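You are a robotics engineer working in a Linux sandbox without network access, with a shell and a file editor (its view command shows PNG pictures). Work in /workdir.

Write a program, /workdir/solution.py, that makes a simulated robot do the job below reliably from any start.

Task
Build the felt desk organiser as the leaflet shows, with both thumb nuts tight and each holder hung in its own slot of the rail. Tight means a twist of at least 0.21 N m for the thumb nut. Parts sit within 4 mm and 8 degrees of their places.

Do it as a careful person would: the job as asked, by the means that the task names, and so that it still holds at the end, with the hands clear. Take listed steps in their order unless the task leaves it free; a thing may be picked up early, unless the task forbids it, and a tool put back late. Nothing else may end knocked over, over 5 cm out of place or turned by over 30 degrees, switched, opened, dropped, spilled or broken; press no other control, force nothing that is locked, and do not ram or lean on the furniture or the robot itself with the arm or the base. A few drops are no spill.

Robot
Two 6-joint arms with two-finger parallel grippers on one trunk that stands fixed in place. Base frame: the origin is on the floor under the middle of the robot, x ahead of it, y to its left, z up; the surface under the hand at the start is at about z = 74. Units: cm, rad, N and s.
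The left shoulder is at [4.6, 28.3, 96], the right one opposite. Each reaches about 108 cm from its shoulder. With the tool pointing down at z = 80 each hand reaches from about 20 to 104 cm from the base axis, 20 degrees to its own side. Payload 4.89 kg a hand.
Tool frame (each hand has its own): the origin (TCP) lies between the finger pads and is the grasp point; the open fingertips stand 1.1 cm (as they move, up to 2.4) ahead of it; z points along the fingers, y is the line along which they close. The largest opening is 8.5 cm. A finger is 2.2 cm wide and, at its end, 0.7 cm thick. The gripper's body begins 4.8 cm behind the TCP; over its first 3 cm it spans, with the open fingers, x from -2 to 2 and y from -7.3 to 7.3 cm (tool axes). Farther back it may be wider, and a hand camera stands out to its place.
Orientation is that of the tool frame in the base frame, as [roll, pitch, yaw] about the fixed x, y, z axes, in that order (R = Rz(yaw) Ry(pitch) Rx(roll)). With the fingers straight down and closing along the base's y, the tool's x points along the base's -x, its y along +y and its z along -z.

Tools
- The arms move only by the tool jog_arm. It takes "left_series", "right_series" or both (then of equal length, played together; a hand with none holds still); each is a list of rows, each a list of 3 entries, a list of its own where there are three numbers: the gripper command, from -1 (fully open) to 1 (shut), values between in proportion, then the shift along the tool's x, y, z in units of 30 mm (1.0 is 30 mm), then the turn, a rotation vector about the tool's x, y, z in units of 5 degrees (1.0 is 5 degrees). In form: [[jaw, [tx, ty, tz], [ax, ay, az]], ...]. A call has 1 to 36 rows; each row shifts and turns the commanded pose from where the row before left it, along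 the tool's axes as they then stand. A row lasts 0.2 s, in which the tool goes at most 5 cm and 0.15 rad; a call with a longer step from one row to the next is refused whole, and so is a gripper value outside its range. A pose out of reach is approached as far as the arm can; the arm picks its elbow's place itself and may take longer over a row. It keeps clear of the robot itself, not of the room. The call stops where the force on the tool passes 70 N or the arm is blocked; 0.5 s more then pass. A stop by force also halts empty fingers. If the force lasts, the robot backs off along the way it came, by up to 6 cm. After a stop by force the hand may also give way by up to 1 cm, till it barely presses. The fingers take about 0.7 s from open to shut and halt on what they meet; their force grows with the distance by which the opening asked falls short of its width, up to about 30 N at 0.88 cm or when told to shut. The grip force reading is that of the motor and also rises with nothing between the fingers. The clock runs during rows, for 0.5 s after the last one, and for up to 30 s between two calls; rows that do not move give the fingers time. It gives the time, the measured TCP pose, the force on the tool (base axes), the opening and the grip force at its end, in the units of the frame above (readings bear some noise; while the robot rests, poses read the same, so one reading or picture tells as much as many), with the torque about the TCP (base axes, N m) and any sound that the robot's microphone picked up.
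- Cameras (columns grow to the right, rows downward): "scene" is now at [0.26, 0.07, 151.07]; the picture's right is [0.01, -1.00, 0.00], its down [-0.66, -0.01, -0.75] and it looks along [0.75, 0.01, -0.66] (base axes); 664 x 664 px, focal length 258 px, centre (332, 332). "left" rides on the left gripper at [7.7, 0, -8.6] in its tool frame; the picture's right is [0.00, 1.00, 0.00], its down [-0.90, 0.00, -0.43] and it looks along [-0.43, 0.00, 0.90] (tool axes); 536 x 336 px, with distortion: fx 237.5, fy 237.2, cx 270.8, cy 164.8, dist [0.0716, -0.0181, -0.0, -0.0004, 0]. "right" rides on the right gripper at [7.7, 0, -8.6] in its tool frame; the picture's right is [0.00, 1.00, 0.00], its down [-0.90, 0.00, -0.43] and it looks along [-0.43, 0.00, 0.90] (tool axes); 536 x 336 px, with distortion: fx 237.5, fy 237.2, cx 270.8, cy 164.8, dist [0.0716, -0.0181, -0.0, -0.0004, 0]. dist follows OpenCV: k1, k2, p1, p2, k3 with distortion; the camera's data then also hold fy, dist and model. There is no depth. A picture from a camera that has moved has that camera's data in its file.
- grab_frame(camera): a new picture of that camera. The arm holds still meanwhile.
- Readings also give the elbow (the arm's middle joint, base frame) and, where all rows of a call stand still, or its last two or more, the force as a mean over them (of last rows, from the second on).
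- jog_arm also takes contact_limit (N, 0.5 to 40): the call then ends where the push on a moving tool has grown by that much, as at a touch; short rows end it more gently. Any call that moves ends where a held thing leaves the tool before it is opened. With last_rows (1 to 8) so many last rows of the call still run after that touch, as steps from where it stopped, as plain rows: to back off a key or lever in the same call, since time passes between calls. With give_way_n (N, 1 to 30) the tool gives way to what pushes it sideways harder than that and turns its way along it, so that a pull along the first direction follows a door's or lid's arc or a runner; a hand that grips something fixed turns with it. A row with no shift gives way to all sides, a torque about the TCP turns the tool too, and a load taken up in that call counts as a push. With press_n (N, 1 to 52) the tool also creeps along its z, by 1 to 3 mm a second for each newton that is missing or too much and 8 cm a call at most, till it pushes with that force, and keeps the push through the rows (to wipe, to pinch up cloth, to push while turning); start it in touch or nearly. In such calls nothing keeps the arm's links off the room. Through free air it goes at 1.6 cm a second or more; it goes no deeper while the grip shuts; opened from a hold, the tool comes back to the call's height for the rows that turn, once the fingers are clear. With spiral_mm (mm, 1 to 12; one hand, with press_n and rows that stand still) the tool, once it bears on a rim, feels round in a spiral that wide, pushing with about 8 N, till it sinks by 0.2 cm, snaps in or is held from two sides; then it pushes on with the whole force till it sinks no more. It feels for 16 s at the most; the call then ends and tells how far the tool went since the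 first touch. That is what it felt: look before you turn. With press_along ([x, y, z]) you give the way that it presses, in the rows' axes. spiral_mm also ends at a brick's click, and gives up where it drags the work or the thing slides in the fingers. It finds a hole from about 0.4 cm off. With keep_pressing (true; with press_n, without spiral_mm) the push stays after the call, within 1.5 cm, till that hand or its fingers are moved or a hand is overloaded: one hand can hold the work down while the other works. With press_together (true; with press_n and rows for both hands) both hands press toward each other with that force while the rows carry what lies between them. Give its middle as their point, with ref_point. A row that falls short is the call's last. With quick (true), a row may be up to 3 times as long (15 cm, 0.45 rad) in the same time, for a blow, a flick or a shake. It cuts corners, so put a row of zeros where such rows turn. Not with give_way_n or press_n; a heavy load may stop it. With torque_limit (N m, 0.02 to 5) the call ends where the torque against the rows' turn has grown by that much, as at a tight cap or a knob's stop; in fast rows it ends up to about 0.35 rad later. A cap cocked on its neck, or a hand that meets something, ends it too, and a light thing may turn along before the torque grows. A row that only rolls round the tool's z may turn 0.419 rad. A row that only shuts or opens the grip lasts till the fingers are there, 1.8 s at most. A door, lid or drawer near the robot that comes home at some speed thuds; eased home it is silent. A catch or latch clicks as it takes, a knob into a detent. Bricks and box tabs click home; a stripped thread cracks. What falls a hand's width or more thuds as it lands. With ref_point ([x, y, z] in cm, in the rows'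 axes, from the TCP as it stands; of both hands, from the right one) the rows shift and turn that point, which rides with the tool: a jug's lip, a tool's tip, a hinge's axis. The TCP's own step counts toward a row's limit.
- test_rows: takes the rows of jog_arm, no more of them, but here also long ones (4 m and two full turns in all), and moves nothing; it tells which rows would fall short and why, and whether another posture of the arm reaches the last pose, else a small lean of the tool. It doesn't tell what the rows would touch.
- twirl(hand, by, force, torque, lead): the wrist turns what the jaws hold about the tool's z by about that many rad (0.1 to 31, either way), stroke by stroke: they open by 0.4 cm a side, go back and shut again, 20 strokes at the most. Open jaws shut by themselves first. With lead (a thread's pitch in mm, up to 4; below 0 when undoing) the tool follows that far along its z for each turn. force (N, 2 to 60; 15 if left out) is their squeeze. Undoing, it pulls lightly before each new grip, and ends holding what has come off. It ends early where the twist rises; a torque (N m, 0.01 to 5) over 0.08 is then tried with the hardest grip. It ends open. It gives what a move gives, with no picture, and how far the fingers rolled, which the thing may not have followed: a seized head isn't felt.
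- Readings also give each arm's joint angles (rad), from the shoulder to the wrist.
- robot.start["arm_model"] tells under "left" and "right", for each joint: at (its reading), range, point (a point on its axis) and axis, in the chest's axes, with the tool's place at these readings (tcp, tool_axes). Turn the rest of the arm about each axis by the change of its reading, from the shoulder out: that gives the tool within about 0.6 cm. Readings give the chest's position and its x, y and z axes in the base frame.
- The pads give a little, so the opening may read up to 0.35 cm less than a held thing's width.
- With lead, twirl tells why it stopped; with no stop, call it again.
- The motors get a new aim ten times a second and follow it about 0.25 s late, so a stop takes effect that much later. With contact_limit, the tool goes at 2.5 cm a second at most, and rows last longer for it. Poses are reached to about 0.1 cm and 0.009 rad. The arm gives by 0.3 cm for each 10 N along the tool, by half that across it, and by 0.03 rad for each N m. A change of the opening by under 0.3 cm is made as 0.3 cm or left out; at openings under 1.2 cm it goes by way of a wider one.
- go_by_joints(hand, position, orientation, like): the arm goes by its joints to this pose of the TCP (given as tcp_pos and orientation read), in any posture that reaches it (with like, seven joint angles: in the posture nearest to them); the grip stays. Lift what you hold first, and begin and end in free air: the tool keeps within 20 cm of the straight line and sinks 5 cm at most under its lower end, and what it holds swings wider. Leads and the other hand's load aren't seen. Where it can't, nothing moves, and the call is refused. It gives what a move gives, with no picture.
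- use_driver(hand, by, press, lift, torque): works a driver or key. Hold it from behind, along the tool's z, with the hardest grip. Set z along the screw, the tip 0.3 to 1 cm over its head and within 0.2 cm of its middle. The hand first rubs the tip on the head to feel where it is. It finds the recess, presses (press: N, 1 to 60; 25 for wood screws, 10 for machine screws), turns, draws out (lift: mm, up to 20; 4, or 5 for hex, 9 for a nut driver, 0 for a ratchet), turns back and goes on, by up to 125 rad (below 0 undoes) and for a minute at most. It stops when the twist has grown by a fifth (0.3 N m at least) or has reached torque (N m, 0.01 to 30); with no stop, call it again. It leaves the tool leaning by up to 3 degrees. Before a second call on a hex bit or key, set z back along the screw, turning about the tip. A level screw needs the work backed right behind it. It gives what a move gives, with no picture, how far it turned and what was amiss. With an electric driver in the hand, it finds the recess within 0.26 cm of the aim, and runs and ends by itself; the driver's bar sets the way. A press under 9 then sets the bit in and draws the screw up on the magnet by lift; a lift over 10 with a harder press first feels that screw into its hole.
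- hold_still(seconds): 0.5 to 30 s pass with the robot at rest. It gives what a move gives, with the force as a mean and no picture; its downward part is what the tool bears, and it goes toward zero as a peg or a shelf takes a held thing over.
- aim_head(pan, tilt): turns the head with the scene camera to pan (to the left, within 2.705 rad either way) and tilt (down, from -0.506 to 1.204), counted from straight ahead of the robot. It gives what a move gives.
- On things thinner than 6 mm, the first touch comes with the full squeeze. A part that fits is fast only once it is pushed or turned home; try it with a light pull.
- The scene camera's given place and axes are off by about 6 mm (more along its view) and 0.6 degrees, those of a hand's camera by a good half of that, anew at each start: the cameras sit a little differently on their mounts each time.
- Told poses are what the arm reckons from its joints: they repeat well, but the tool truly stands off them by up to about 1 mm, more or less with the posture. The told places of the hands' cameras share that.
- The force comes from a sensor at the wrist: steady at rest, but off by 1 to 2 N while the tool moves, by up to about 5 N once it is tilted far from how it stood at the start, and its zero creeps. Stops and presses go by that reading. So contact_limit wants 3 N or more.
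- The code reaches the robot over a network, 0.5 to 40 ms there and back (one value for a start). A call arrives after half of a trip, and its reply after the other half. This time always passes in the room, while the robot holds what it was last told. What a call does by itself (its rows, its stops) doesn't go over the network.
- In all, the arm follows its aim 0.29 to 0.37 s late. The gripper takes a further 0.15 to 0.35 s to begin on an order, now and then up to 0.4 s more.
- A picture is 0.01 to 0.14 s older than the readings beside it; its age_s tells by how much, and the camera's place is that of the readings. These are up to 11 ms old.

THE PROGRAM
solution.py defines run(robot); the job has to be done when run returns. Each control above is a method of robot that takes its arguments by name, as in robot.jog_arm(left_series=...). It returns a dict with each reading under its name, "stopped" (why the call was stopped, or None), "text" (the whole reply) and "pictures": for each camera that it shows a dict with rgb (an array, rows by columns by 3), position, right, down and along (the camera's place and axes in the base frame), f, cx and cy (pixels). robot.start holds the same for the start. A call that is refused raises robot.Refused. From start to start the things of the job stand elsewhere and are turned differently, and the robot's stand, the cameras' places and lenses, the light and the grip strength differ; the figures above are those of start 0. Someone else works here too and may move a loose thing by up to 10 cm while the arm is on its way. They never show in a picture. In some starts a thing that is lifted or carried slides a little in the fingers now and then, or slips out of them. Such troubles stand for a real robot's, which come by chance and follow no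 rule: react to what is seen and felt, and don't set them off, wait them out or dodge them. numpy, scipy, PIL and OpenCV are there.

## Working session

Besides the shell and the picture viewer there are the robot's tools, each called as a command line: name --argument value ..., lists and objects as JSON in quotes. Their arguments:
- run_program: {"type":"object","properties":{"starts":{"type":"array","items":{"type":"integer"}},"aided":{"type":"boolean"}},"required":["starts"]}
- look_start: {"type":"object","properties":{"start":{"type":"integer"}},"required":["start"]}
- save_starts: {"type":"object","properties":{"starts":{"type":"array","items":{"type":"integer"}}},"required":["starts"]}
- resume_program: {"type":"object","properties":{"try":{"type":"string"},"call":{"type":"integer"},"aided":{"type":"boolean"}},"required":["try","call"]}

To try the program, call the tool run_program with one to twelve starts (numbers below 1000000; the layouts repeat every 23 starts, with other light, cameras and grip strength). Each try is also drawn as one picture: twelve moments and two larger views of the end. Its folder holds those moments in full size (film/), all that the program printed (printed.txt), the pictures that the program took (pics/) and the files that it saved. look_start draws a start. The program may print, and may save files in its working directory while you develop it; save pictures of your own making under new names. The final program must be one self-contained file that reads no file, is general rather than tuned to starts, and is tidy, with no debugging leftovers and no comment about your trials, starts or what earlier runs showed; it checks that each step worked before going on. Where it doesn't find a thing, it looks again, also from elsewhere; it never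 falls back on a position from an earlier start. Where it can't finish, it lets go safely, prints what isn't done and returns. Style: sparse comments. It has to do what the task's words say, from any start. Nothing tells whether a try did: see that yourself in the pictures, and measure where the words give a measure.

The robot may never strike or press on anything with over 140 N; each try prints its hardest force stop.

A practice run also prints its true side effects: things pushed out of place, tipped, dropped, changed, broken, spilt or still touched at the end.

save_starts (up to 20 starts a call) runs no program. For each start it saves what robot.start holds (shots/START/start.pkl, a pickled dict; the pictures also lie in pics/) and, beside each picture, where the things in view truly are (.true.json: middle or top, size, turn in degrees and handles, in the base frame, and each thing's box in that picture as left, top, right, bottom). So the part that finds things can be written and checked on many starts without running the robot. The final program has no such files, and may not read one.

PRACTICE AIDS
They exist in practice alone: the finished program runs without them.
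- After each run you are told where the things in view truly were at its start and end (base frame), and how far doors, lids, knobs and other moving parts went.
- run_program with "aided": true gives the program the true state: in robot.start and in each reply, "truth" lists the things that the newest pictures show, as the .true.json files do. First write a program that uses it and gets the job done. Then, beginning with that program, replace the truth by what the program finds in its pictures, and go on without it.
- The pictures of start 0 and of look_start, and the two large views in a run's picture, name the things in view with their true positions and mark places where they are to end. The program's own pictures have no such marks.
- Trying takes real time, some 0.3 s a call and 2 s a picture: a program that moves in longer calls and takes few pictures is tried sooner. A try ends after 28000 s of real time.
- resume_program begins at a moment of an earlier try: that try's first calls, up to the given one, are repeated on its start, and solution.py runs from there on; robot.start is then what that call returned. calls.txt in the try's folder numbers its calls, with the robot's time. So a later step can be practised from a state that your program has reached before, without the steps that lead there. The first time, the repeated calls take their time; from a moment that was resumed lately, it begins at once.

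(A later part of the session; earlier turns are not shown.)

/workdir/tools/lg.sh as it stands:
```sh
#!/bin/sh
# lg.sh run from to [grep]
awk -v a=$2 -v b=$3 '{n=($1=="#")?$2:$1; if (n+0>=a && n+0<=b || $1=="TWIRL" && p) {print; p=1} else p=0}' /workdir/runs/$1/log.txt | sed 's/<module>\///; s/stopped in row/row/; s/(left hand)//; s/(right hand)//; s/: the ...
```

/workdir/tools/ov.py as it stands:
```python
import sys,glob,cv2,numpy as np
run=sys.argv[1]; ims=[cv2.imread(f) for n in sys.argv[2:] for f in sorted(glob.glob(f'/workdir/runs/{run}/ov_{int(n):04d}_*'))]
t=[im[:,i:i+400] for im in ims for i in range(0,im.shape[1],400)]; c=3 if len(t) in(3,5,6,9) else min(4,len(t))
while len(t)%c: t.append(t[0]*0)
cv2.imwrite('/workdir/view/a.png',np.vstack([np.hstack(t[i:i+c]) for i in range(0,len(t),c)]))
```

```bash
cd /workdir; cat dev/src/c_vision.py
```

```text
# Seeing

HUES = {"red": (2, 14), "orange": (-50, 15), "yellow": (-87, 11), "green": (-147, 14), "teal": (174, 6),
        "blue": (155, 7)}
GREYS = {"dark": (0.0, -0.25), "white": (0.1, 0.35), "metal": (-0.4, -0.1)}
CELL, CORNER, CELLS = 0.5, np.array([54.0, -72.0, TABLE + 0.1]), np.array([132, 268, 40])
RESTING = np.array([1.0, 1.0, 0.001, 1e-4, 1e-4, 0.2])
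FREE = np.array([1.0, 1.0, 1.0, 0.2, 0.2, 0.2])
SHAKE = np.array([0.06, 0.06, 0.06, 0.0015, 0.0015, 0.0015])
SURE = 0.55
MOUNT = np.array([0.3, 0.3, 0.4, 0.007, 0.007, 0.007])


def ramp(value, zero, one):
    return np.clip((value - zero) / (one - zero), 0, 1)


def sample(image, u, v, how=cv2.INTER_LINEAR):
    return cv2.remap(image, np.float32(u), np.float32(v), how)


class Camera:
    """What has been learnt about a hand camera: its error of mounting and the colour it gives the table."""

    def __init__(self):
        self.error = np.zeros(6)
        self.wood = np.array([110.0, 95.0, 80.0])


class Shot:
    def __init__(self, picture, camera, arms):
        u, _, vt = np.linalg.svd(np.array([picture[k] for k in ("right", "down", "along")], float).T)
        self.told = pose(picture["position"], u @ vt)
        self.camera, self.arms, self.shake = camera, arms, np.zeros(6)
        self.image = np.float32(picture["rgb"])
        self.focal = np.float32([picture["f"], picture.get("fy", picture["f"])])
        self.centre = np.float32([picture["cx"], picture["cy"]])
        self.lens = [float(k) for k in picture.get("dist", [0] * 5)]
        self.size = np.array(self.image.shape[1::-1])
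        self.cache = {}
        self.settle()
        table = np.c_[np.mgrid[64:102:1.5, -56:30:1.5].reshape(2, -1).T, np.full(26 * 58, TABLE)]
        uv, ok = self.project(table)
        ok &= ~arms.hide(table, self.eye)
        seen = self.image[uv[ok, 1].astype(int), uv[ok, 0].astype(int)] + 4
        tone = np.log(seen[:, 0] / seen[:, 2])
        seen = seen[abs(tone - np.log(camera.wood[0] / camera.wood[2])) < 0.22]
        if len(seen) > 60:
            light = np.percentile(seen[:, 1], 55)
            camera.wood = light * np.median(seen / seen[:, 1:2], 0)
        self.wood = camera.wood

    def settle(self):
        error = self.camera.error + self.shake
        T = self.told @ pose(error[:3], rot(error[3:]))
        self.R, self.eye = T[:3, :3], T[:3, 3]

    def project(self, points, border=2):
        c = (points - self.eye.astype(points.dtype)) @ self.R.astype(points.dtype)
        depth = np.maximum(c[..., 2], 0.5)
        x, y = c[..., 0] / depth, c[..., 1] / depth
        r = np.minimum(x * x + y * y, 2.5)
        k1, k2, p1, p2, k3 = self.lens
        g = 1 + r * (k1 + r * (k2 + r * k3))
        u = (x * g + 2 * p1 * x * y + p2 * (r + 2 * x * x)) * self.focal[0] + self.centre[0]
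        v = (y * g + p1 * (r + 2 * y * y) + 2 * p2 * x * y) * self.focal[1] + self.centre[1]
        ok = (depth > 3) & (u > border) & (v > border) & (u < self.size[0] - border) & (v < self.size[1] - border)
        return np.stack([u, v], -1), ok

    def tint(self, colour):
        """For each pixel, how well it goes with a colour."""
        if colour not in self.cache:
            level = np.log((cv2.GaussianBlur(self.image, (0, 0), 0.7) + 4) / np.float32(self.wood))
            a, b, light = level[..., 0] - level[..., 1], level[..., 2] - level[..., 1], level.mean(2)
            if colour in HUES:
                hue, width = HUES[colour]
                off = abs((np.degrees(np.arctan2(b, a)) - hue + 180) % 360 - 180)
                fit = ramp(off, width + 6, width) * ramp(np.hypot(a, b), 0.28, 0.48)
            elif colour in GREYS:
                fit = ramp(np.hypot(a + 0.15, b - 0.18), 0.16, 0.09) * ramp(light, *GREYS[colour])
            else:
                fit = ramp(np.hypot(a, b), 0.13, 0.07)
            self.cache[colour] = np.uint8(255 * fit + 0.5)
        return self.cache[colour] / np.float32(255)

    def rays(self):
        uv = np.mgrid[1.5:self.size[1]:4, 1.5:self.size[0]:4][::-1].transpose(1, 2, 0)
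        flat = (uv - self.centre) / self.focal
        flat /= 1 + self.lens[0] * 0.7 * dot(flat, flat)[..., None]
        return unit(np.dstack([flat, np.ones(flat.shape[:2])])) @ self.R.T

    def unblocked(self):
        """For each pixel, whether it looks past the robot's arms."""
        if "unblocked" not in self.cache:
            rays = self.rays()
            clear = ~self.arms.hide(self.eye + 45 * rays.reshape(-1, 3), self.eye, 0.05)
            self.cache["unblocked"] = cv2.resize(np.float32(clear).reshape(rays.shape[:2]), tuple(self.size))
        return self.cache["unblocked"]

    def unexplained(self, table, known):
        """For each pixel, whether it looks at the table's top rather than past it or at a known solid."""
        rays = self.rays()
        cell = (self.eye + rays * (TABLE - self.eye[2]) / np.minimum(rays[..., 2:], -0.01) - CORNER) / CELL
        mask = cv2.resize(sample(np.float32(table), cell[..., 1], cell[..., 0]), tuple(self.size))
        for uv in self.project(known.corners())[0]:
            cv2.fillConvexPoly(mask, cv2.convexHull(np.int32(uv.round().clip(-9999, 9999))), 0.0)
        return mask


class Sighting:
    """A thing's edge samples that a shot can see, and the picture's edges within a span of pixels across each."""

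    def __init__(self, shot, edges, colour, own, others, span):
        tangent = edges[:, 3:6]
        across = np.cross(tangent, unit(edges[:, :3] - shot.eye))
        points = edges[:, :3] + edges[:, 6:] * unit(across)
        uv, ok = shot.project(points, 6)
        ok &= dot(across, across) > 0.08
        for solids, grow in ((own, -0.04), (others, 0.08), (shot.arms, 0.08)):
            if ok.any():
                ok[ok] = ~solids.hide(points[ok], shot.eye, grow)
        self.shot, self.points, self.uv = shot, points[ok], uv[ok]
        if len(self.points) >= 4:
            slope = (shot.project(self.points[:, None] + 0.01 * EYE)[0] - self.uv[:, None]) / 0.01
            self.along = unit((tangent[ok][:, None] @ slope)[:, 0])
            self.normal = self.along[:, ::-1] * (-1, 1)
            self.slope = (slope @ self.normal[..., None])[..., 0]
            self.scan(colour, span)

    def scan(self, colour, span):
        steps = np.arange(-span - 1, span + 1.01, 0.5)
        at = self.uv[:, None] + steps[:, None] * self.normal[:, None]
        profile = sum(sample(self.shot.image, *(at + k * self.along[:, None]).transpose(2, 0, 1), cv2.INTER_CUBIC)
                      for k in (-1.4, 0, 1.4)) / 3
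        change = profile[:, 2:] - profile[:, :-2]
        change = np.sqrt(dot(change, change) * 100 / (profile[:, 1:-1].mean(2).clip(0) + 15))
        a, b, c, steps = change[:, :-2], change[:, 1:-1], change[:, 2:], steps[2:-2]
        power = b
        if colour in HUES:
            sides = (at[:, 2:-2] + k * self.normal[:, None] for k in (-2, 2))
            tint = self.shot.tint(colour)
            near, far = (sample(tint, *side.transpose(2, 0, 1)) for side in sides)
            power = b * (0.2 + 0.6 * np.maximum(near, far) + 1.2 * abs(near - far))
        self.peaks = np.where((b >= a) & (b > c) & (power > 4), power, 0)
        best = np.arange(len(b)), (np.sqrt(self.peaks) * np.exp(-0.5 * (steps / (0.6 * span)) ** 2)).argmax(1)
        self.strength = self.peaks[best]
        shift = 0.25 * (a - c)[best] / np.minimum((a - 2 * b + c)[best], -1e-6)
        self.offset = np.where(self.strength > 0, steps[best[1]] + shift, 0)

    def marks(self):
        return np.exp(-(self.offset / 0.9) ** 2) * ramp(self.strength, 3, 11)

    def trust(self):
        """Weights for the samples: errors along one edge go together, and edges side by side get mixed up."""
        across, along = (abs(self.uv @ way.T - dot(self.uv, way)).T for way in (self.normal, self.along))
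        parallel = abs(self.normal @ self.normal.T) > 0.98
        mixed = parallel & (along < 6) & (across > 0.35) & (across < 2.6)
        fellows = (parallel & (across < 0.35 + 0.01 * along)).sum(1)
        return np.where(mixed.any(1), 0.5, 1.0) * 8 / (fellows + 9)

    def motion(self, pivot):
        """How many pixels each sample goes across its edge for a shift, and for a turn about a pivot."""
        return np.c_[self.slope, np.cross(self.points - pivot, self.slope)]


def sightings(thing, shots, others, span):
    edges, own = thing.edges(), thing.solids()
    found = (Sighting(shot, edges, thing.shape.colour, own, others, span) for shot in shots)
    return [sighting for sighting in found if len(sighting.points) >= 4]


def adjust(things, doubts, shots, others, spans, shake=False, calibrate=False, careful=False):
    """Fits the poses of things to the edges in the shots, and if asked the cameras' poses with them."""
    cameras = list({id(s.camera): s.camera for s in shots}.values()) if calibrate else []
    shaken = shots if shake else []
    doubts = list(doubts) + [SHAKE] * len(shaken) + [MOUNT] * len(cameras)
    stiff = block_diag(*(np.diag(d ** -2.0) if d.ndim == 1 else inv(d) for d in doubts))
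    moved = np.zeros((len(things), 6))
    for span in spans:
        rows, offsets, weights = [np.zeros((0, len(stiff)))], [[]], [[]]
        for i, thing in enumerate(things):
            for seen in sightings(thing, shots, others + solids_of(things[:i] + things[i + 1:]), span):
                row = np.zeros((len(seen.points), len(stiff) // 6, 6))
                row[:, i] = seen.motion(thing.centre())
                view = -seen.motion(seen.shot.eye) @ block_diag(seen.shot.R, seen.shot.R)
                if shake:
                    row[:, len(things) + shots.index(seen.shot)] = view
                if calibrate:
                    row[:, len(things) + len(shaken) + cameras.index(seen.shot.camera)] = view
                rows.append(row.reshape(len(row), -1))
                offsets.append(seen.offset)
                weights.append(np.minimum(seen.strength / 25, 1) * (0.25 * seen.trust() if careful else 1))
        J, offset, weight = np.vstack(rows), np.concatenate(offsets), np.concatenate(weights)
        so_far = np.concatenate([moved.ravel()] + [s.shake for s in shaken] + [c.error for c in cameras])
        step = np.zeros(len(stiff))
        for loose in (0.6, 0.3, 0.25, 0.25):
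            w = weight / (1 + ((offset - J @ step) / (loose * span)) ** 2)
            step = np.linalg.solve(J.T @ (J * w[:, None]) + stiff, J.T @ (w * offset) - stiff @ so_far)
        steps = iter(step.reshape(-1, 6))
        moved += step[:moved.size].reshape(-1, 6)
        for thing in things:
            thing.move(nudged(thing.T, next(steps), thing.centre()))
        for shot in shaken:
            shot.shake = shot.shake + next(steps)
        for camera in cameras:
            camera.error = camera.error + next(steps)
        for shot in shaken or shots * calibrate:
            shot.settle()


def support(thing, shots, others):
    """The share of the visible edge samples that the shots bear out, and how many are visible."""
    marks = np.concatenate([[]] + [seen.marks() for seen in sightings(thing, shots, others, 1.5)])
    return marks.sum() / (len(marks) + 5), len(marks)


def evidence(thing, shots, others):
    """How much the shots speak for a pose, edge by edge, and the share of its edges that they bear out."""
    found = [(seen.marks(), seen.trust()) for seen in sightings(thing, shots, others, 1.5)]
    marks, weights = np.hstack([np.zeros((2, 0))] + found)
    return weights @ (marks - 0.3), weights @ marks / (weights.sum() + 2)


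def surprise(steps):
    return 2 * np.log1p(2 * dot(steps, steps))


def candidates(thing, spread, shots, others, count=4, span=36):
    """Steps from the believed pose, in units of the spread, that lay many samples on edges."""
    found = sightings(thing, shots, others, span)
    if not found:
        return []
    J = np.vstack([seen.motion(thing.centre()) for seen in found]) @ spread
    weights = np.concatenate([seen.trust() for seen in found])
    marks = np.float32(ramp(np.vstack([seen.peaks for seen in found]), 3, 11))
    steps = RNG.standard_t(3, (2000, 6)) * (RNG.random((2000, 6)) < 0.6) * 1.5
    for blur, size in ((5, 0.6), (3.5, 0.4), (2.5, 0.2), (1.6, 0.1), (1.3, 0)):
        spreadout = np.minimum(cv2.GaussianBlur(marks, (31, 1), blur) * 2.5 * blur, 1)
        spreadout -= 0.5 * cv2.blur(spreadout, (41, 1))
        index = np.clip(2 * (steps @ J.T + span) + 0.5, 0, 4 * span).astype(int)
        value = spreadout[np.arange(len(J)), index] @ weights - surprise(steps)
        steps = steps[np.argsort(0.6 * ranks(steps.round() @ 9.0 ** np.arange(6), value) - value)[:100]]
        if size:
            kicks = RNG.standard_t(3, (900, 6)) * (RNG.random((900, 6)) < 0.4) * size
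            steps = np.vstack([steps, np.tile(steps, (9, 1)) + kicks])
    chosen = []
    for step in steps:
        if all(abs(J @ (step - other)).max() > 3 for other in chosen):
            chosen.append(step)
    return chosen[:count]


def track(thing, spread, shots, others):
    """The likeliest pose near the believed one as (evidence, support, pose). A column of spread is a likely error."""
    options = []
    for start in [np.zeros(6)] + candidates(thing, spread, shots, others):
        trial = thing.copy_at(nudged(thing.T, spread @ start, thing.centre()))
        spans = (3, 2, 2) if start.any() else (5, 3, 2, 2)
        adjust([trial], [spread @ spread.T], shots, others, spans, careful=True)
        step = np.linalg.solve(spread, np.r_[trial.centre() - thing.centre(), rotvec(trial.T @ inv(thing.T))])
        weight, share = evidence(trial, shots, others)
        options.append((weight - surprise(step), share, trial.T))
    return max(options, key=lambda option: option[0])


def skin(shape, R, count=90):
    """Points that show the shape's colour when it is turned by R, and points just beside it that do not."""
    rng, solids = np.random.default_rng(1), shape.solids
    half = solids.size[:, :3] + 0.75 * solids.size[:, 3:]
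    faces = half.prod(1)[:, None] / half
    area = (faces * (1 if shape.colour in HUES else abs(R[2]) + 1e-4)).ravel()
    box, axis = np.divmod(rng.choice(len(area), 12 * count, p=area / area.sum()), 3)
    spot = rng.uniform(-1, 1, (len(box), 3))
    spot[np.arange(len(box)), axis] = rng.choice((-1, 1), len(box)) if shape.colour in HUES else np.sign(R[2, axis])
    points = solids.T[box, :3, 3] + spot * np.maximum(half[box] - 0.1, 0)
    beside = points + np.c_[unit(rng.normal(size=(len(box), 2))) * 1.3, np.zeros(len(box))] @ R
    level, level_beside = points @ R[:2].T, beside @ R[:2].T
    clear = norm(level_beside[:, None] - level[:400], axis=2).min(1) > 0.8
    return points[:count], np.resize(beside[clear], (count // 2, 3))


def colour_marks(thing, shots, others):
    """For each visible point on the thing's surface, how well the shots show its colour there."""
    points = carry(thing.T, skin(thing.shape, thing.T[:3, :3])[0])
    marks = [[]]
    for shot in shots:
        uv, ok = shot.project(points)
        ok &= ~(others + shot.arms).hide(points, shot.eye, 0.1)
        marks.append(shot.tint(thing.shape.colour)[uv[ok, 1].round().astype(int), uv[ok, 0].round().astype(int)])
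    return np.concatenate(marks)


def colour_covered(thing, shots):
    """How much of the colour around the thing lies within its outline."""
    inside, total = 0.0, 1.0
    for shot in shots:
        uv, ok = shot.project(thing.solids().corners())
        if ok.any():
            low = np.maximum(uv.min((0, 1)) - 7, 0).astype(int)
            high = np.minimum(uv.max((0, 1)) + 8, shot.size).astype(int)
            tint = shot.tint(thing.shape.colour)[low[1]:high[1], low[0]:high[0]] > 0.7
            outline = np.zeros(tint.shape, np.uint8)
            for corners in np.int32(((uv - low) * 16).clip(-99999, 99999)):
                cv2.fillConvexPoly(outline, cv2.convexHull(corners), 1, shift=4)
            inside, total = inside + (tint * outline).sum(), total + tint.sum()
    return inside / total


class Space:
    """A grid over the table that tells how far the shots agree on a colour at each place."""

    def __init__(self, shots, table=None):
        self.shots = shots
        self.points = np.indices(CELLS, np.float32).reshape(3, -1).T * np.float32(CELL) + np.float32(CORNER)
        self.maps = np.empty((len(shots), CELLS[0], CELLS[1] * CELLS[2], 2), np.int16)
        self.project()
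        self.table = self.table_top() if table is None else table

    def project(self):
        for shot, maps in zip(self.shots, self.maps):
            for sheet, uv in zip(self.points.reshape(CELLS[0], -1, 3), maps):
                uv[:] = shot.project(sheet)[0].clip(-9, 999).round()
        self.seen = self.gather(shot.unblocked() for shot in self.shots) + 0.4

    def gather(self, images):
        return sum(cv2.remap(image, uv, None, cv2.INTER_NEAREST) for image, uv in zip(images, self.maps)).ravel()

    def ground(self, colour):
        return (self.gather(s.tint(colour) * s.unblocked() for s in self.shots) / self.seen).reshape(CELLS)[..., 0]

    def table_top(self):
        wood = cv2.morphologyEx(np.uint8(self.ground("wood") > 0.6), cv2.MORPH_OPEN, np.ones((3, 3)))
        _, labels, stats, _ = cv2.connectedComponentsWithStats(wood)
        wood = np.uint8(labels == 1 + stats[1:, cv2.CC_STAT_AREA].argmax())
        box = cv2.boxPoints(cv2.minAreaRect(cv2.findNonZero(wood)))
        return cv2.fillConvexPoly(0 * wood, np.int32(box.round()), 1)

    def leaflets(self):
        """The poses of the leaflets, each from the long line where its foot meets the table."""
        white, found = cv2.morphologyEx(self.ground("metal"), cv2.MORPH_CLOSE, np.ones((3, 3))), []
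        x, y = np.mgrid[-50:51, -50:51] * CELL
        yaws, responses = np.radians(np.arange(-36, 37, 2)), []
        for yaw in yaws:
            behind, along = x * np.cos(yaw) + y * np.sin(yaw), abs(y * np.cos(yaw) - x * np.sin(yaw))
            kernel = 2.0 * ((behind > 0) & (behind < 4) & (along < 21)) - ((abs(behind) < 4) & (along < 24))
            responses.append(cv2.filter2D(white, -1, np.float32(kernel), borderType=cv2.BORDER_REPLICATE))
        responses = np.array(responses) * self.table * (CORNER[0] + CELL * np.arange(CELLS[0]) > 90)[:, None]
        while responses.max() > 220:
            turn, *cell = np.unravel_index(responses.argmax(), responses.shape)
            foot = np.r_[CORNER[:2] + CELL * np.array(cell), TABLE]
            found.append(pose(foot, rot((yaws[turn] - np.pi / 2) * Z) @ about(X, -27)))
            responses[..., max(0, cell[1] - 76):cell[1] + 76] = 0
        return found

    def agreement(self, colour, things):
        alike = solids_of(t for t in things if t.shape is LEAFLET or colour in GREYS and t.shape.colour in GREYS)
        share = self.gather(s.tint(colour) * s.unblocked() * (0.5 + 0.5 * s.unexplained(self.table, alike))
                            for s in self.shots) / self.seen
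        cells = np.flatnonzero(share > 0.2)
        share[cells[solids_of(things).contain(self.points[cells])]] = 0.2
        return (share.reshape(CELLS) ** 2 * self.table[..., None]).ravel()

    def propose(self, shape, things, count, leaning=False):
        """Likely poses of a shape, found by letting many guesses climb the colour's agreement."""
        share = self.agreement(shape.colour, things)
        if share.max() < 0.1:
            return []
        cells = np.flatnonzero(share > 0.3 * share.max())
        crowd = cv2.blur(np.float32(share.reshape(CELLS) ** 2).sum(2), (15, 15)).ravel()
        chance = share[cells] ** 2 / np.sqrt(crowd[cells // CELLS[2]] + 0.02)
        rests = shape.rests
        if leaning:
            rests = pose(R=Rotation.random(60, random_state=RNG).as_matrix())
            rests[:30, :3, :3] = rot(RNG.normal(size=(30, 3)) * 0.25) @ RNG.choice(shape.rests, 30)[:, :3, :3]
        skins = np.float32([np.vstack(skin(shape, T[:3, :3], 60)) for T in rests])
        weights = np.r_[np.full(60, 1 / 60), np.full(30, -0.8 / 30)]
        strides = np.int32([CELLS[1] * CELLS[2], CELLS[2], 1])

        def score(T, kind):
            index = np.int32((carry(np.float32(T), skins[kind]) - np.float32(CORNER)) / CELL + 0.5)
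            return share[np.clip(index, 0, np.int32(CELLS - 1), out=index) @ strides] @ weights

        def grounded(T, raised):
            low = shape.solids.at(T).lowest() - TABLE
            T[:, 2, 3] += np.clip(low, 0, np.where(raised, 19 if leaning else 2.2, 0)) - low
            return T

        n = 12000
        kind, raised = RNG.integers(len(rests), size=n), RNG.random(n) < (0.7 if leaning else 0.35)
        T = pose(R=about(Z, RNG.uniform(0, 360, n))) @ rests[kind]
        anchor = carry(T, skins[kind, RNG.integers(60, size=n)][:, None])[:, 0]
        T[:, :3, 3] += self.points[RNG.choice(cells, n, p=chance / chance.sum())] - anchor
        T = grounded(T, raised)
        value = score(T, kind)
        swing = np.array([1, 1, 0.6, leaning / shape.radius, leaning / shape.radius, 1 / shape.radius])
        for keep, rounds, size in ((900, 14, 1.2), (300, 20, 0.7), (160, 30, 0.3)):
            region = place(T, shape.middle)[:, :2] // 12 @ (1, 50)
            crowding = ranks(2 * kind + raised, value) + 2 * ranks(region, value)
            chosen = np.argsort(crowding * 0.4 / keep - value)[:keep]
            T, kind, raised, value = T[chosen], kind[chosen], raised[chosen], value[chosen]
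            for _ in range(rounds):
                step = RNG.normal(size=(keep, 6)) * swing * size * (RNG.random((keep, 6)) < 0.6)
                step[:, :2] += T[:, :2, 0] * RNG.normal(size=(keep, 1)) * size * shape.radius / 12
                trial = grounded(nudged(T, step, place(T, shape.middle)), raised)
                trial_value = score(trial, kind)
                better = trial_value > value
                T[better], value[better] = trial[better], trial_value[better]
        found, values = [], []
        for i in np.argsort(-value):
            if value[i] > 0.3 * value.max() and is_new(shape, T[i], found, 1.0, 25):
                values.append(value[i] - 0.04 * sum(apart(T[i], U, shape.middle)[0] < 6 for U in found))
                found.append(T[i])
        return [found[i] for i in np.argsort(values)[::-1][:count]]


def ranks(groups, value):
    """Each value's place within its group, from the top."""
    order = np.lexsort((-value, groups))
    rank = np.empty(len(order))
    rank[order] = np.arange(len(order)) - np.searchsorted(groups[order], groups[order])
    return rank


def is_new(shape, T, known, distance, angle):
    if not known:
        return True
    off, turn = apart((T @ shape.twins)[:, None], np.array(known), shape.middle)
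    return not ((off < distance) & (turn < angle)).any()


def levelled(shape, T):
    """The nearest pose in which the shape lies level, and how many degrees that is away."""
    ups = (shape.twins[:, None, :3, :3] @ shape.rests[:, 2, :3, None]).reshape(-1, 3)
    up = T[:3, :3] @ ups[np.argmax(ups @ T[2, :3])]
    angle = np.arccos(min(up[2], 1))
    return nudged(T, np.r_[0, 0, 0, unit(np.cross(up, Z)) * angle], place(T, shape.middle)), np.degrees(angle)


def at_height(shape, T, height):
    return pose((TABLE + height - shape.solids.at(T).lowest()) * Z) @ T


def doubt_of(thing):
    """How freely a fit may move the thing: if it lies level it stays level, and on the table it stays there."""
    T, angle = levelled(thing.shape, thing.T)
    if angle > 0.7:
        return FREE
    raised = thing.lowest() > TABLE + 0.25
    thing.move(T if raised else at_height(thing.shape, T, 0))
    return RESTING + [0, 0, 0.5 * raised, 0, 0, 0]


def merit(thing, shots, others):
    if others.contain(carry(thing.T, thing.shape.filling)).mean() > 0.3 or thing.lowest() < TABLE - 0.5:
        return 0.0
    (share, count), marks = support(thing, shots, others), colour_marks(thing, shots, others)
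    value = share * count / (count + 15) * (0.4 + 0.6 * ramp(marks.sum() / (len(marks) + 1), 0.1, 0.7))
    if thing.shape.colour in HUES:
        value *= 0.5 + 0.5 * colour_covered(thing, shots) ** 4
    upright = (thing.T @ thing.shape.twins)[:, 2, 2].max() > 0.9
    return value if upright else 0.92 * value


def best_shots(thing, shots, count=6):
    """The shots that show most of the thing from nearest."""
    points = carry(thing.T, thing.shape.edges[::8, :3])

    def worth(shot):
        uv, ok = shot.project(points)
        return shot.unblocked()[uv[ok, 1].astype(int), uv[ok, 0].astype(int)].sum() / norm(shot.eye - thing.centre())

    return shots if len(shots) <= count else sorted(shots, key=worth)[-count:]


def best_fit(shape, guesses, shots, others, doubt=None, spans=(5, 3, 2)):
    """Each guess fitted to the edges, as (merit, pose) with the best first."""
    results = []
    for T in guesses:
        trial = Thing("", shape, T)
        useful = best_shots(trial, shots)
        adjust([trial], [doubt_of(trial) if doubt is None else doubt], useful, others, spans)
        results.append((merit(trial, useful, others), trial.T))
    return sorted(results, key=lambda r: -r[0])


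def lookalikes(shape, T):
    """The poses that fill nearly the same space as T."""
    extent = np.ptp(shape.corners, axis=0)
    turns = [R for R in Rotation.create_group("O").as_matrix().round()
             if abs(abs(R) @ extent - extent).max() < 1.45]
    found = [T]
    for other in T @ shape.turned(turns):
        if is_new(shape, other, found, 9, 20):
            found.append(other)
    return found + [T @ pose(X * d) for d in (-1.4, -0.7, 0.7, 1.4) if shape.radius > 12]


def jiggled(shape, T, size, leaning=False):
    swing = np.array([1, 1, leaning, leaning / shape.radius, leaning / shape.radius, 1 / max(shape.radius, 3)])
    return nudged(T, RNG.normal(size=6) * swing * size, place(T, shape.middle))


def polish(shape, guesses, shots, others, leaning=False):
    """The best of the guesses and of its lookalikes, with its merit."""
    doubt = FREE if leaning else None
    results = best_fit(shape, guesses, shots, others, doubt)
    for attempt in range(4):
        best = results[0][1]
        guesses = lookalikes(shape, best)
        if not leaning:
            height = shape.solids.at(best).lowest() - TABLE
            level = [T for T, angle in (levelled(shape, T) for T in guesses) if angle < 30]
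            guesses = [at_height(shape, T, h) for T in level for h in ((0, height) if height > 0.25 else (0,))]
            guesses += [pose(d * Z) @ best for d in (-0.5, 0.5, 1) if height + d > 0.3]
        if attempt:
            guesses = [jiggled(shape, T, 0.3, leaning) for T in guesses * (1 + 8 // len(guesses))]
        results = sorted(results + best_fit(shape, guesses, shots, others, doubt), key=lambda r: -r[0])
        if results[0][0] > SURE and not is_new(shape, results[0][1], [best], 0.25, 5):
            break
    on_table = [r for r in results if shape.solids.at(r[1]).lowest() < TABLE + 0.25 and r[0] > 0.95 * results[0][0]]
    return (on_table or results)[0]


def search(shape, space, things, leaning=False):
    """The best pose for a shape anywhere in the space, among other things, with its merit."""
    guesses = space.propose(shape, things, 14, leaning)
    return polish(shape, guesses, space.shots, solids_of(things), leaning) if guesses else (0.0, None)
```

```bash
cd /workdir; ls runs/035_start101 | grep -E "06[0-9][0-9]|059" | head -40; python tools/ov.py 035_start101 595 675 685; sed -n 660,690p runs/035_start101/calls.txt | cut -c1-150
```

```text
confirm_0616.pkl
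ov_0595_clip_dish.jpg
ov_0602_clip_dish.jpg
ov_0607_clip_dish.jpg
ov_0616_c_clip_dish.jpg
ov_0620_pen_cup.jpg
ov_0623_pen_cup.jpg
ov_0628_pen_cup.jpg
ov_0633_pen_cup.jpg
ov_0637_pen_cup.jpg
ov_0640_pen_cup.jpg
ov_0652_pen_cup.jpg
ov_0675_pen_cup.jpg
ov_0685_pen_cup.jpg
ov_0695_pen_cup.jpg
refit_0595.pkl
refit_0602.pkl
refit_0607.pkl
refit_0620.pkl
refit_0623.pkl
refit_0628.pkl
refit_0633.pkl
refit_0637.pkl
refit_0640.pkl
refit_0652.pkl
refit_0675.pkl
refit_0685.pkl
refit_0695.pkl
st_0616.pkl
st_0633.pkl
st_0686.pkl
660 1454.3 s test_rows
661 1454.4 s test_rows
662 1454.4 s test_rows
663 1454.4 s test_rows
664 1458.1 s test_rows
665 1458.1 s test_rows
666 1458.1 s test_rows
667 1458.2 s test_rows
668 1458.2 s test_rows
669 1458.3 s test_rows
670 1458.3 s test_rows
671 1458.3 s test_rows
672 1458.3 s test_rows
673 1459.2 s jog_arm
674 1459.2 s grab_frame
675 1459.2 s grab_frame
676 1470.8 s test_rows
677 1470.8 s test_rows
678 1470.8 s test_rows
679 1470.8 s test_rows
680 1470.9 s test_rows
681 1470.9 s test_rows
682 1471.0 s test_rows
683 1471.0 s test_rows
684 1471.0 s grab_frame
685 1474.6 s grab_frame
686 1476.8 s jog_arm
687 1477.1 s test_rows
688 1478.0 s jog_arm
689 1478.0 s test_rows
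690 1478.9 s jog_arm
```

View /workdir/view/a.png

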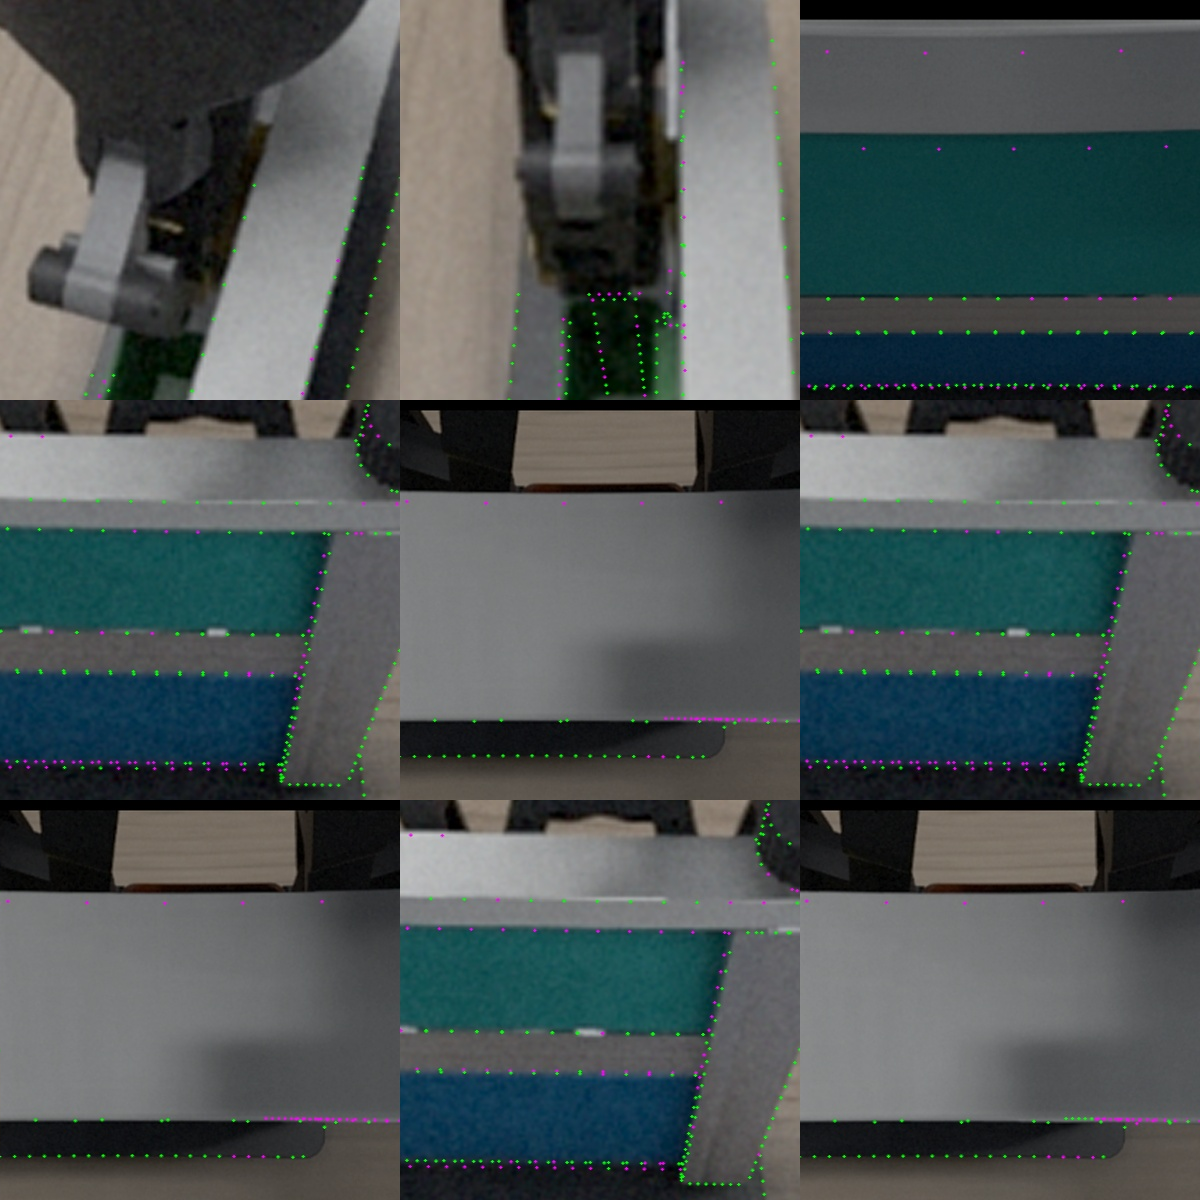

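```bash
cd /workdir; cat dev/src/d_motion.py; tools/lg.sh 035_start103 36 70 | grep -v TEST | sed 's/base moved[^e]*e[^e]*err/B err/' | cut -c1-220
```

```text
# Moving

CAMERA = pose((7.69, 0, -8.62), np.array([[0, 1, 0], [-0.9028, 0, -0.4301], [-0.4301, 0, 0.9028]]).T)
TOP = Solids.boxes([(40, 140, -150, 150, TABLE - 10, TABLE)])
LINKS = np.array([[0, 0, 6, 4.2], [0, 0, 6, 4.2], [0, 0, 7, 4.4], [0, 0, 19.6, 5.2]])
REACH = 80.6
RISES = (0, 3, 6, 10, 15, 21, 28)
BULGES = [(0, 0, 0), (-10, 0, 0), (-20, 0, 0), (-12, 14, 0), (-12, -14, 0), (-32, 0, 0), (6, 0, 0)]


class Trouble(Exception):
    """A step did not work; it may be tried again."""


class NoWay(Trouble):
    """There is no clear path or no grasp."""


class Lost(Trouble):
    """A part is not where it was believed to be."""

    def __init__(self, part, how):
        super().__init__(f"the {part.name} {how}")
        part.lost = True


class Arm:
    def __init__(self, name):
        self.name, self.side = name, 1 if name == "left" else -1
        self.shoulder = np.array([6.0, 42.0 * self.side, 96.0])
        self.home = pose((50, 42 * self.side, 110), DOWN)
        self.camera, self.width, self.asked = Camera(), 8.5, 8.5
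        self.T = self.aim = self.load = self.free_load = self.part = self.hold = self.span = None
        self.shunned = []

    def joints(self, T):
        """The arm's plane (radial, normal), the middle wrist axis, and the wrist's root from the shoulder."""
        wrist = T[..., :3, 3] - 24.22 * T[..., :3, 2] - self.shoulder
        span = np.maximum(np.hypot(wrist[..., 0], wrist[..., 1]), 13.4)
        heading = np.arctan2(wrist[..., 1], wrist[..., 0]) + self.side * np.arcsin(13.36 / span)
        radial = np.stack([np.cos(heading), np.sin(heading), 0 * heading], -1)
        normal = np.cross(Z, radial)
        axis = np.cross(T[..., :3, 2], normal)
        return radial, normal, axis, wrist - 9.98 * unit(axis)

    def posture(self, T):
        """How far the arm is stretched, the roll of its last joint, and whether it can take the pose."""
        radial, normal, axis, root = self.joints(T)
        stretch = np.hypot(dot(root, radial), root[..., 2])
        roll = np.arctan2(dot(T[..., :3, 1], axis), -dot(T[..., :3, 0], axis))
        lean = self.side * dot(T[..., :3, 2], normal)
        ok = (stretch < REACH) & (dot(root, radial) > 15) & (abs(roll) < 2.97) & (lean < 0.8) & (lean > -0.94)
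        return stretch, roll, ok

    def links(self, T):
        radial, normal, axis, root = self.joints(T)
        axis, out = unit(axis), dot(root, radial)
        stretch = np.clip(np.hypot(out, root[..., 2]), 5, 81.6)
        rise = np.arctan2(root[..., 2], out) + np.arccos((42.5 ** 2 + stretch ** 2 - 39.2 ** 2) / (85 * stretch))
        elbow = 42.5 * (np.cos(rise)[..., None] * radial + np.sin(rise)[..., None] * Z) - 0.7 * self.side * normal
        end = root + 12.66 * self.side * normal
        parts = [(T[..., :3, 3] - 20 * T[..., :3, 2] - self.shoulder, T[..., :3, 2], axis),
                 (root + 4 * axis, axis, normal), (root + 7 * self.side * normal, normal, axis),
                 ((end + elbow) / 2, unit(end - elbow), normal)]
        return Solids(np.stack([pose(self.shoulder + p, np.stack([x, np.cross(z, x), z], -1))
                                for p, z, x in parts], -3), LINKS)

    def solids(self, T=None, loaded=True):
        T = self.T if T is None else T
        solids = self.links(T) + hand_solids(self.width).at(T)
        return solids + self.part.shape.solids.at(T @ self.hold) if self.part and loaded else solids

    def grip(self, part, grasp, width):
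        self.part, self.hold, self.span, part.shots = part, inv(grasp), width, []
        if width < 1:
            part.form = SQUEEZED.get(part.name, part.shape)

    def release(self):
        part, self.part = self.part, None
        if part:
            part.form = part.shape
        return part

    def is_home(self):
        return apart(self.T, self.home)[0] < 3

    def can_follow(self, path):
        _, roll, ok = self.posture(path)
        return ok[1:].all() and abs(np.diff(roll)).max() < 1

    def swing(self, A, B, long_way, bulge):
        """A path from A to B that turns about the vertical and keeps within reach."""
        x, y, z, w = Rotation.from_matrix(B[:3, :3] @ A[:3, :3].T).as_quat()
        yaw = (2 * np.arctan2(z, w) + np.pi) % (2 * np.pi) - np.pi
        yaw -= long_way * np.sign(yaw) * 2 * np.pi
        lean = rotvec(rot(-yaw * Z) @ B[:3, :3] @ A[:3, :3].T)
        t = np.linspace(0, 1, 4 + int((apart(A, B)[0] + 2 * norm(bulge)) / 1.6 + 12 * (abs(yaw) + norm(lean))))[:, None]
        path = pose(A[:3, 3] * (1 - t) + B[:3, 3] * t + np.sin(np.pi * t) * bulge,
                    rot(t * yaw * Z) @ rot(t * lean) @ A[:3, :3])
        path[1:-1] = self.pulled_in(path[1:-1], max(REACH - 1.5, *self.posture(np.array([A, B]))[0]))
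        return path

    def pulled_in(self, T, limit=REACH - 0.7):
        for _ in range(3):
            T = pose(-self.joints(T)[0] * np.maximum(self.posture(T)[0] - limit, 0)[..., None]) @ T
        return T

    def options(self, goal, hazard):
        """Shapes of a path as (margin, rise, fall, long way round, bulge): short ones that carry safely come first."""
        plain = np.array([(*heights, *bulge) for *heights, bulge in product(RISES, RISES, (0, 1), BULGES)])
        odd = np.c_[RNG.choice(RISES[:6], (1200, 2), p=(0.3, 0.25, 0.15, 0.1, 0.1, 0.1)), RNG.random(1200) < 0.2,
                    RNG.normal((0, 0, 2), (11, 12, 5), (1200, 3))]
        shapes = np.vstack([plain, odd])
        rise, fall, bulge = shapes[:, :1, None] * Z, shapes[:, 1:2, None] * Z, shapes[:, None, 3:]
        cost = shapes[:, :3] @ (1, 1, 25) + 1.2 * norm(shapes[:, 3:], axis=1)
        if self.part:
            a, b = place(np.array([self.T, goal]) @ self.hold, self.part.shape.middle)
            t = np.linspace(0, 1, 16)[:, None]
            across = (a + rise) * (1 - t) + (b + fall) * t + np.sin(np.pi * t) * bulge
            cost += 15 * hazard(self.part, np.concatenate([a + rise * t[::3], across, b + fall * t[::-3]], 1))
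        else:
            cost[len(plain):] += 200
        for i in np.argsort(np.r_[cost, cost + 90]):
            *heights, x, y, z = shapes[i % len(shapes)]
            yield 1.8 if i < len(shapes) else 0.8, *heights, np.array([x, y, z])

    def routes(self, goal, obstacles, hazard):
        """Clear paths to the goal as their legs: up, across and down."""
        start_gap, goal_gap = self.solids(np.array([self.T, goal])).gap(obstacles)
        known = {}

        def upright(T, rise, gap):
            if (id(T), rise) not in known:
                path = straight(T, self.pulled_in(pose(rise * Z) @ T) if rise else T)
                clear = self.can_follow(path) and self.solids(path).gap(obstacles).min() > min(gap - 0.12, 0.8)
                known[id(T), rise] = path if clear or not rise else None
            return known[id(T), rise]

        for margin, first, last, long_way, bulge in self.options(goal, hazard):
            up, down = upright(self.T, first, start_gap), upright(goal, last, goal_gap)
            if up is None or down is None:
                continue
            path = self.swing(up[-1], down[-1], long_way, bulge)
            steps = np.arange(len(path))
            needed = np.minimum(margin, np.minimum(start_gap - 0.05 + 0.3 * steps + first,
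                                                   goal_gap - 0.05 + 0.3 * steps[::-1] + last))
            clear = ((self.solids(path[::n]).gap(obstacles) > needed[::n]).all() for n in (5, 1))
            if self.can_follow(path) and all(clear):
                yield [leg for leg, wanted in ((up, first), (path, True), (down[::-1], last)) if wanted]

    def rows(self, poses):
        steps = inv(poses[:-1]) @ poses[1:]
        return [[1 - self.asked / 4.25, (T[:3, 3] / 3).tolist(), (np.degrees(rotvec(T)) / 5).tolist()] for T in steps]


def timed(start, legs, pace):
    """A pose for each row along the legs, each leg eased at both ends; pace is in cm a row."""
    poses = [start[None]]
    for leg in legs:
        leg = np.concatenate([poses[-1][-1:], leg[1:]])
        distance, angle = apart(leg[:-1], leg[1:])
        done = np.r_[0, np.cumsum(np.maximum(distance / pace, angle / min(7.5, 2.5 * pace)) + 1e-6)]
        t = np.linspace(0, 1, int(1.4 * done[-1]) + 2)[1:]
        at = np.interp((t - 0.4 * np.sin(2 * np.pi * t) / (2 * np.pi)) * done[-1], done, np.arange(len(leg)))
        i = np.minimum(at.astype(int), len(leg) - 2)
        poses.append(between(leg[i], leg[i + 1], at - i))
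    return np.concatenate(poses)


class Workbench:
    """The robot and what it believes about the things on the table."""

    def __init__(self, robot):
        self.robot = robot
        self.left, self.right = self.arms = Arm("left"), Arm("right")
        self.parts = {name: Thing(name, shape) for name, shape in SHAPES.items()}
        self.base = self.parts["base"]
        self.fixtures, self.table, self.bare, self.misses = [], None, None, 0
        self.read(robot.start, True)

    def other(self, arm):
        return self.right if arm is self.left else self.left

    def free_arms(self):
        return [arm for arm in self.arms if not arm.part]

    def things(self, *but):
        """Everything with a known pose; what is mounted counts as part of the base."""
        return [t for t in self.fixtures + list(self.parts.values())
                if not t.lost and t not in but and t not in self.base.mounted]

    def holder(self, part):
        return next((arm for arm in self.arms if arm.part is part), None)

    def sought(self):
        return [part for part in self.parts.values() if part.lost and part.searches < 2]

    def haze(self):
        """The space just over the table in which the parts that are sought may lie."""
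        spots = [part.centre() for part in self.sought() if part.T is not None]
        return Solids.boxes([(x - 13, x + 13, y - 13, y + 13, TABLE, TABLE + 6) for x, y, _ in spots])

    def obstacles(self, arm):
        frame = [self.base] if self.base.lost and self.base.T is not None else []
        haze = self.haze() if arm.solids().gap(self.haze()) > 0.8 else NOTHING
        return TOP + haze + solids_of(self.things(arm.part) + frame) + self.other(arm).solids(loaded=False)

    def room(self, points):
        """How far points are from the table's edge."""
        cells = np.clip(((points[..., :2] - CORNER[:2]) / CELL).round().astype(int), 0, CELLS[:2] - 1)
        return self.bare[cells[..., 0], cells[..., 1]]

    def hazard(self, part, paths):
        """The length of each path, weighted by how easily the part would leave the table if it fell there."""
        room = np.minimum(self.room(paths), 100 - paths[..., 0])
        scatter = 1.5 + (0.45 if part.shape is NUT else 0.25) * np.maximum(paths[..., 2] - TABLE, 0)
        chance = 0.02 + np.exp(-room / scatter)
        return dot(norm(np.diff(paths, axis=-2), axis=-1), chance[..., 1:] + chance[..., :-1]) / 2

    def read(self, reply, anew=False):
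        """Takes in a reply. After a stop the robot aims at the pose that it has."""
        for arm in self.arms:
            R = Rotation.from_euler("xyz", reply[arm.name + "_orientation"]).as_matrix()
            arm.T, arm.width = pose(reply[arm.name + "_tcp_pos"], R), reply[arm.name + "_opening"]
            arm.load = np.r_[reply[arm.name + "_ft_force"], reply[arm.name + "_moment"]]
            if anew or reply["stopped"]:
                arm.aim = arm.T
            if arm.part:
                arm.part.T = arm.T @ arm.hold
        for arm in self.arms:
            if arm.part and arm.width < arm.asked + 0.07:
                raise Lost(arm.release(), f"slipped out of the {arm.name} hand")
        return reply

    def jog(self, paths, **limits):
        """Moves one or both arms by the steps between poses, and tells why they were stopped."""
        for i in range(0, max(map(len, paths.values())) - 1, 36):
            pieces = {arm: path[i:i + 37] for arm, path in paths.items()}
            reply = self.robot.jog_arm(**{arm.name + "_series": arm.rows(p) for arm, p in pieces.items()}, **limits)
            for arm, piece in pieces.items():
                arm.aim = arm.aim @ inv(piece[0]) @ piece[-1]
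            if self.read(reply)["stopped"]:
                return reply["stopped"]
            for arm in paths:
                distance, angle = apart(arm.aim, arm.T)
                if distance > 1.5 or angle > 5:
                    orientation = Rotation.from_matrix(arm.T[:3, :3]).as_euler("xyz")
                    self.read(self.robot.go_by_joints(hand=arm.name, position=arm.T[:3, 3].tolist(),
                                                      orientation=orientation.tolist()), True)
                    return "it fell short"
        return None

    def glide(self, arm, goal, pace=1.5, **limits):
        return self.jog({arm: timed(arm.T, [straight(arm.T, goal)], pace)}, **limits)

    def feel(self, arm):
        """The steady force and moment on the hand."""
        self.read(self.robot.hold_still(seconds=1.0))
        return arm.load

    def jaws(self, arm, width):
        arm.asked = float(np.clip(width, 0, 8.5))
        self.jog({arm: np.array([arm.T, arm.T])})

    def find_way(self, arm, goal, tries):
        """A path that is clear of the things and that the robot says it can follow, or None."""
        for legs in islice(arm.routes(goal, self.obstacles(arm), self.hazard), tries):
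            path = timed(arm.aim, legs, 3.2 if arm.part else 4.4)
            rows = arm.rows(path[np.linspace(0, len(path) - 1, min(len(path), 37)).astype(int)])
            if "fall short" not in self.robot.test_rows(**{arm.name + "_series": rows})["text"]:
                return path
        return None

    def travel(self, arm, goal, insist=True):
        distance, angle = apart(arm.T, goal)
        if distance < 0.5 and angle < 1.5:
            return
        other, path = self.other(arm), self.find_way(arm, goal, 25 if insist else 4)
        for idle in (other, arm):
            if path is None and insist and not idle.part and goal is not idle.home and not idle.is_home():
                with suppress(NoWay):
                    self.travel(idle, idle.home, goal is not arm.home)
                path = self.find_way(arm, goal, 25)
        stopped = "it has no clear way" if path is None else self.jog({arm: path})
        if stopped:
            arm.shunned += [goal] * insist
            raise NoWay(f"the {arm.name} arm did not get there: {stopped}")

    def withdraw(self, arm):
        self.travel(arm, arm.home)

    def make_room(self, arm):
        if not self.other(arm).part:
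            self.withdraw(self.other(arm))
# 40 survey [('leaflet',[123.0,2.0,85.0]),('leaflet',[119.0,-72.0,85.0]),('peg holder',[82.0,-31.0,76.0]),('slotted holder',[90.0,33.0,75.0]),('stranger',[90.0,-66.0,75.0])] [[0.265,0.084,-0.797,-0.004,-0.001,0.005],[0.1
# 40   base [101.3,-3.3,74.4] merit 0.73 err[0.02,0.02,0.05] yaw98.5/98.0 tilt0.0/0
# 40   wide panel [90.2,37.4,78.2] merit 0.74 err[-0.05,0.25,-0.25] yaw-177.4/2.0 tilt0.0/0
# 40   narrow panel [90.4,32.9,77.3] merit 0.71 err[-0.1,0.18,-0.03] yaw2.5/2.0 tilt0.0/0
# 40   top bar [87.8,23.2,74.5] merit 0.69 err[-0.05,0.06,0.0] yaw-179.7/0.0 tilt0.0/0
# 40   rail [90.6,28.0,76.0] merit 0.66 err[-0.08,0.07,-0.01] yaw2.5/2.0 tilt0.0/0
# 40   first post [80.9,-34.7,83.6] merit 0.71 err[-0.06,-0.15,0.16] yaw-107.4/-107.0 tilt0.0/0
# 40   second post [82.9,-28.5,83.5] merit 0.69 err[-0.03,-0.12,0.13] yaw-107.3/-107.0 tilt0.0/0
# 40   pen cup [81.5,5.2,77.8] merit 0.59 err[-0.09,0.09,0.05] yaw-23.4/-23.0 tilt0.0/0
# 40   clip dish [73.1,8.6,75.6] merit 0.62 err[-0.11,0.09,-0.0] yaw-24.3/-23.0 tilt0.0/0
# 40   marker pocket [82.0,-4.3,76.8] merit 0.63 err[-0.05,-0.06,0.05] yaw130.1/130.0 tilt0.0/0
# 40   cable hook [76.5,-13.4,76.5] merit 0.75 err[-0.08,-0.11,0.0] yaw93.7/93.0 tilt0.0/0
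# 40   first nut [84.4,-11.3,74.8] merit 0.76 err[-0.01,-0.01,-0.0] yaw-88.1/-112.0 tilt0.0/0
# 40   second nut [89.9,-7.6,74.8] merit 0.78 err[-0.07,-0.1,-0.0] yaw-30.9/-85.0 tilt0.0/0
# 40 plan pen cup right set down cost 5.8 tool z[0.1,0.24,-0.97] x[0.38,0.89,0.26] at [0.0,-2.3,4.7]
  42 t77 take/travel r p[80.31,2.63,88.29] F[0.4,-0.1,1.0] M[-0.02,0.04,0.01] w8.52
  43 t78 take/jaws r p[80.33,2.63,88.32] F[0.3,0.3,0.8] M[-0.06,0.05,0.01] w7.63
# 44 refit pen cup n1 seen [0.68] moved [-0.02,-0.03,-0.0] 0.0deg err[-0.11,0.07,0.05] yaw-23.4/-23.0 tilt0.0/0
  45 t81 prepare/take r p[80.83,3.84,83.51] F[0.4,0.0,1.1] M[-0.04,0.07,0.02] w7.6
  46 t84 prepare/take r p[81.35,4.99,78.67] F[0.4,-0.2,1.0] M[-0.02,0.07,0.02] w7.6
# 47 refit pen cup n1 seen [0.42] moved [-0.01,-0.07,0.0] 0.1deg err[-0.11,-0.01,0.05] yaw-23.5/-23.0 tilt0.0/0
  48 t85 take/jaws r p[81.36,4.99,78.68] F[0.4,-0.1,1.6] M[-0.04,0.04,0.02] w4.88
  49 t86 take/jaws r p[81.35,4.99,78.68] F[0.4,-0.2,0.8] M[-0.01,0.07,0.02] w5.4
  50 t89 miss/back_off r p[80.87,3.8,83.51] F[0.1,-0.1,0.5] M[-0.01,0.02,-0.01] w5.4
# 50 PRINT the pen cup was not gripped as planned
# 70 confirm pen cup 0.54 leaning False at [81.5,5.2,77.7] merit 0.54 err[0.07,-0.01,0.02] yaw-23.8/-24.0 tilt0.0/0
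# 70 plan pen cup right set down cost 5.8 tool z[0.1,0.24,-0.97] x[-0.39,-0.88,-0.26] at [0.0,-2.3,4.7]
```

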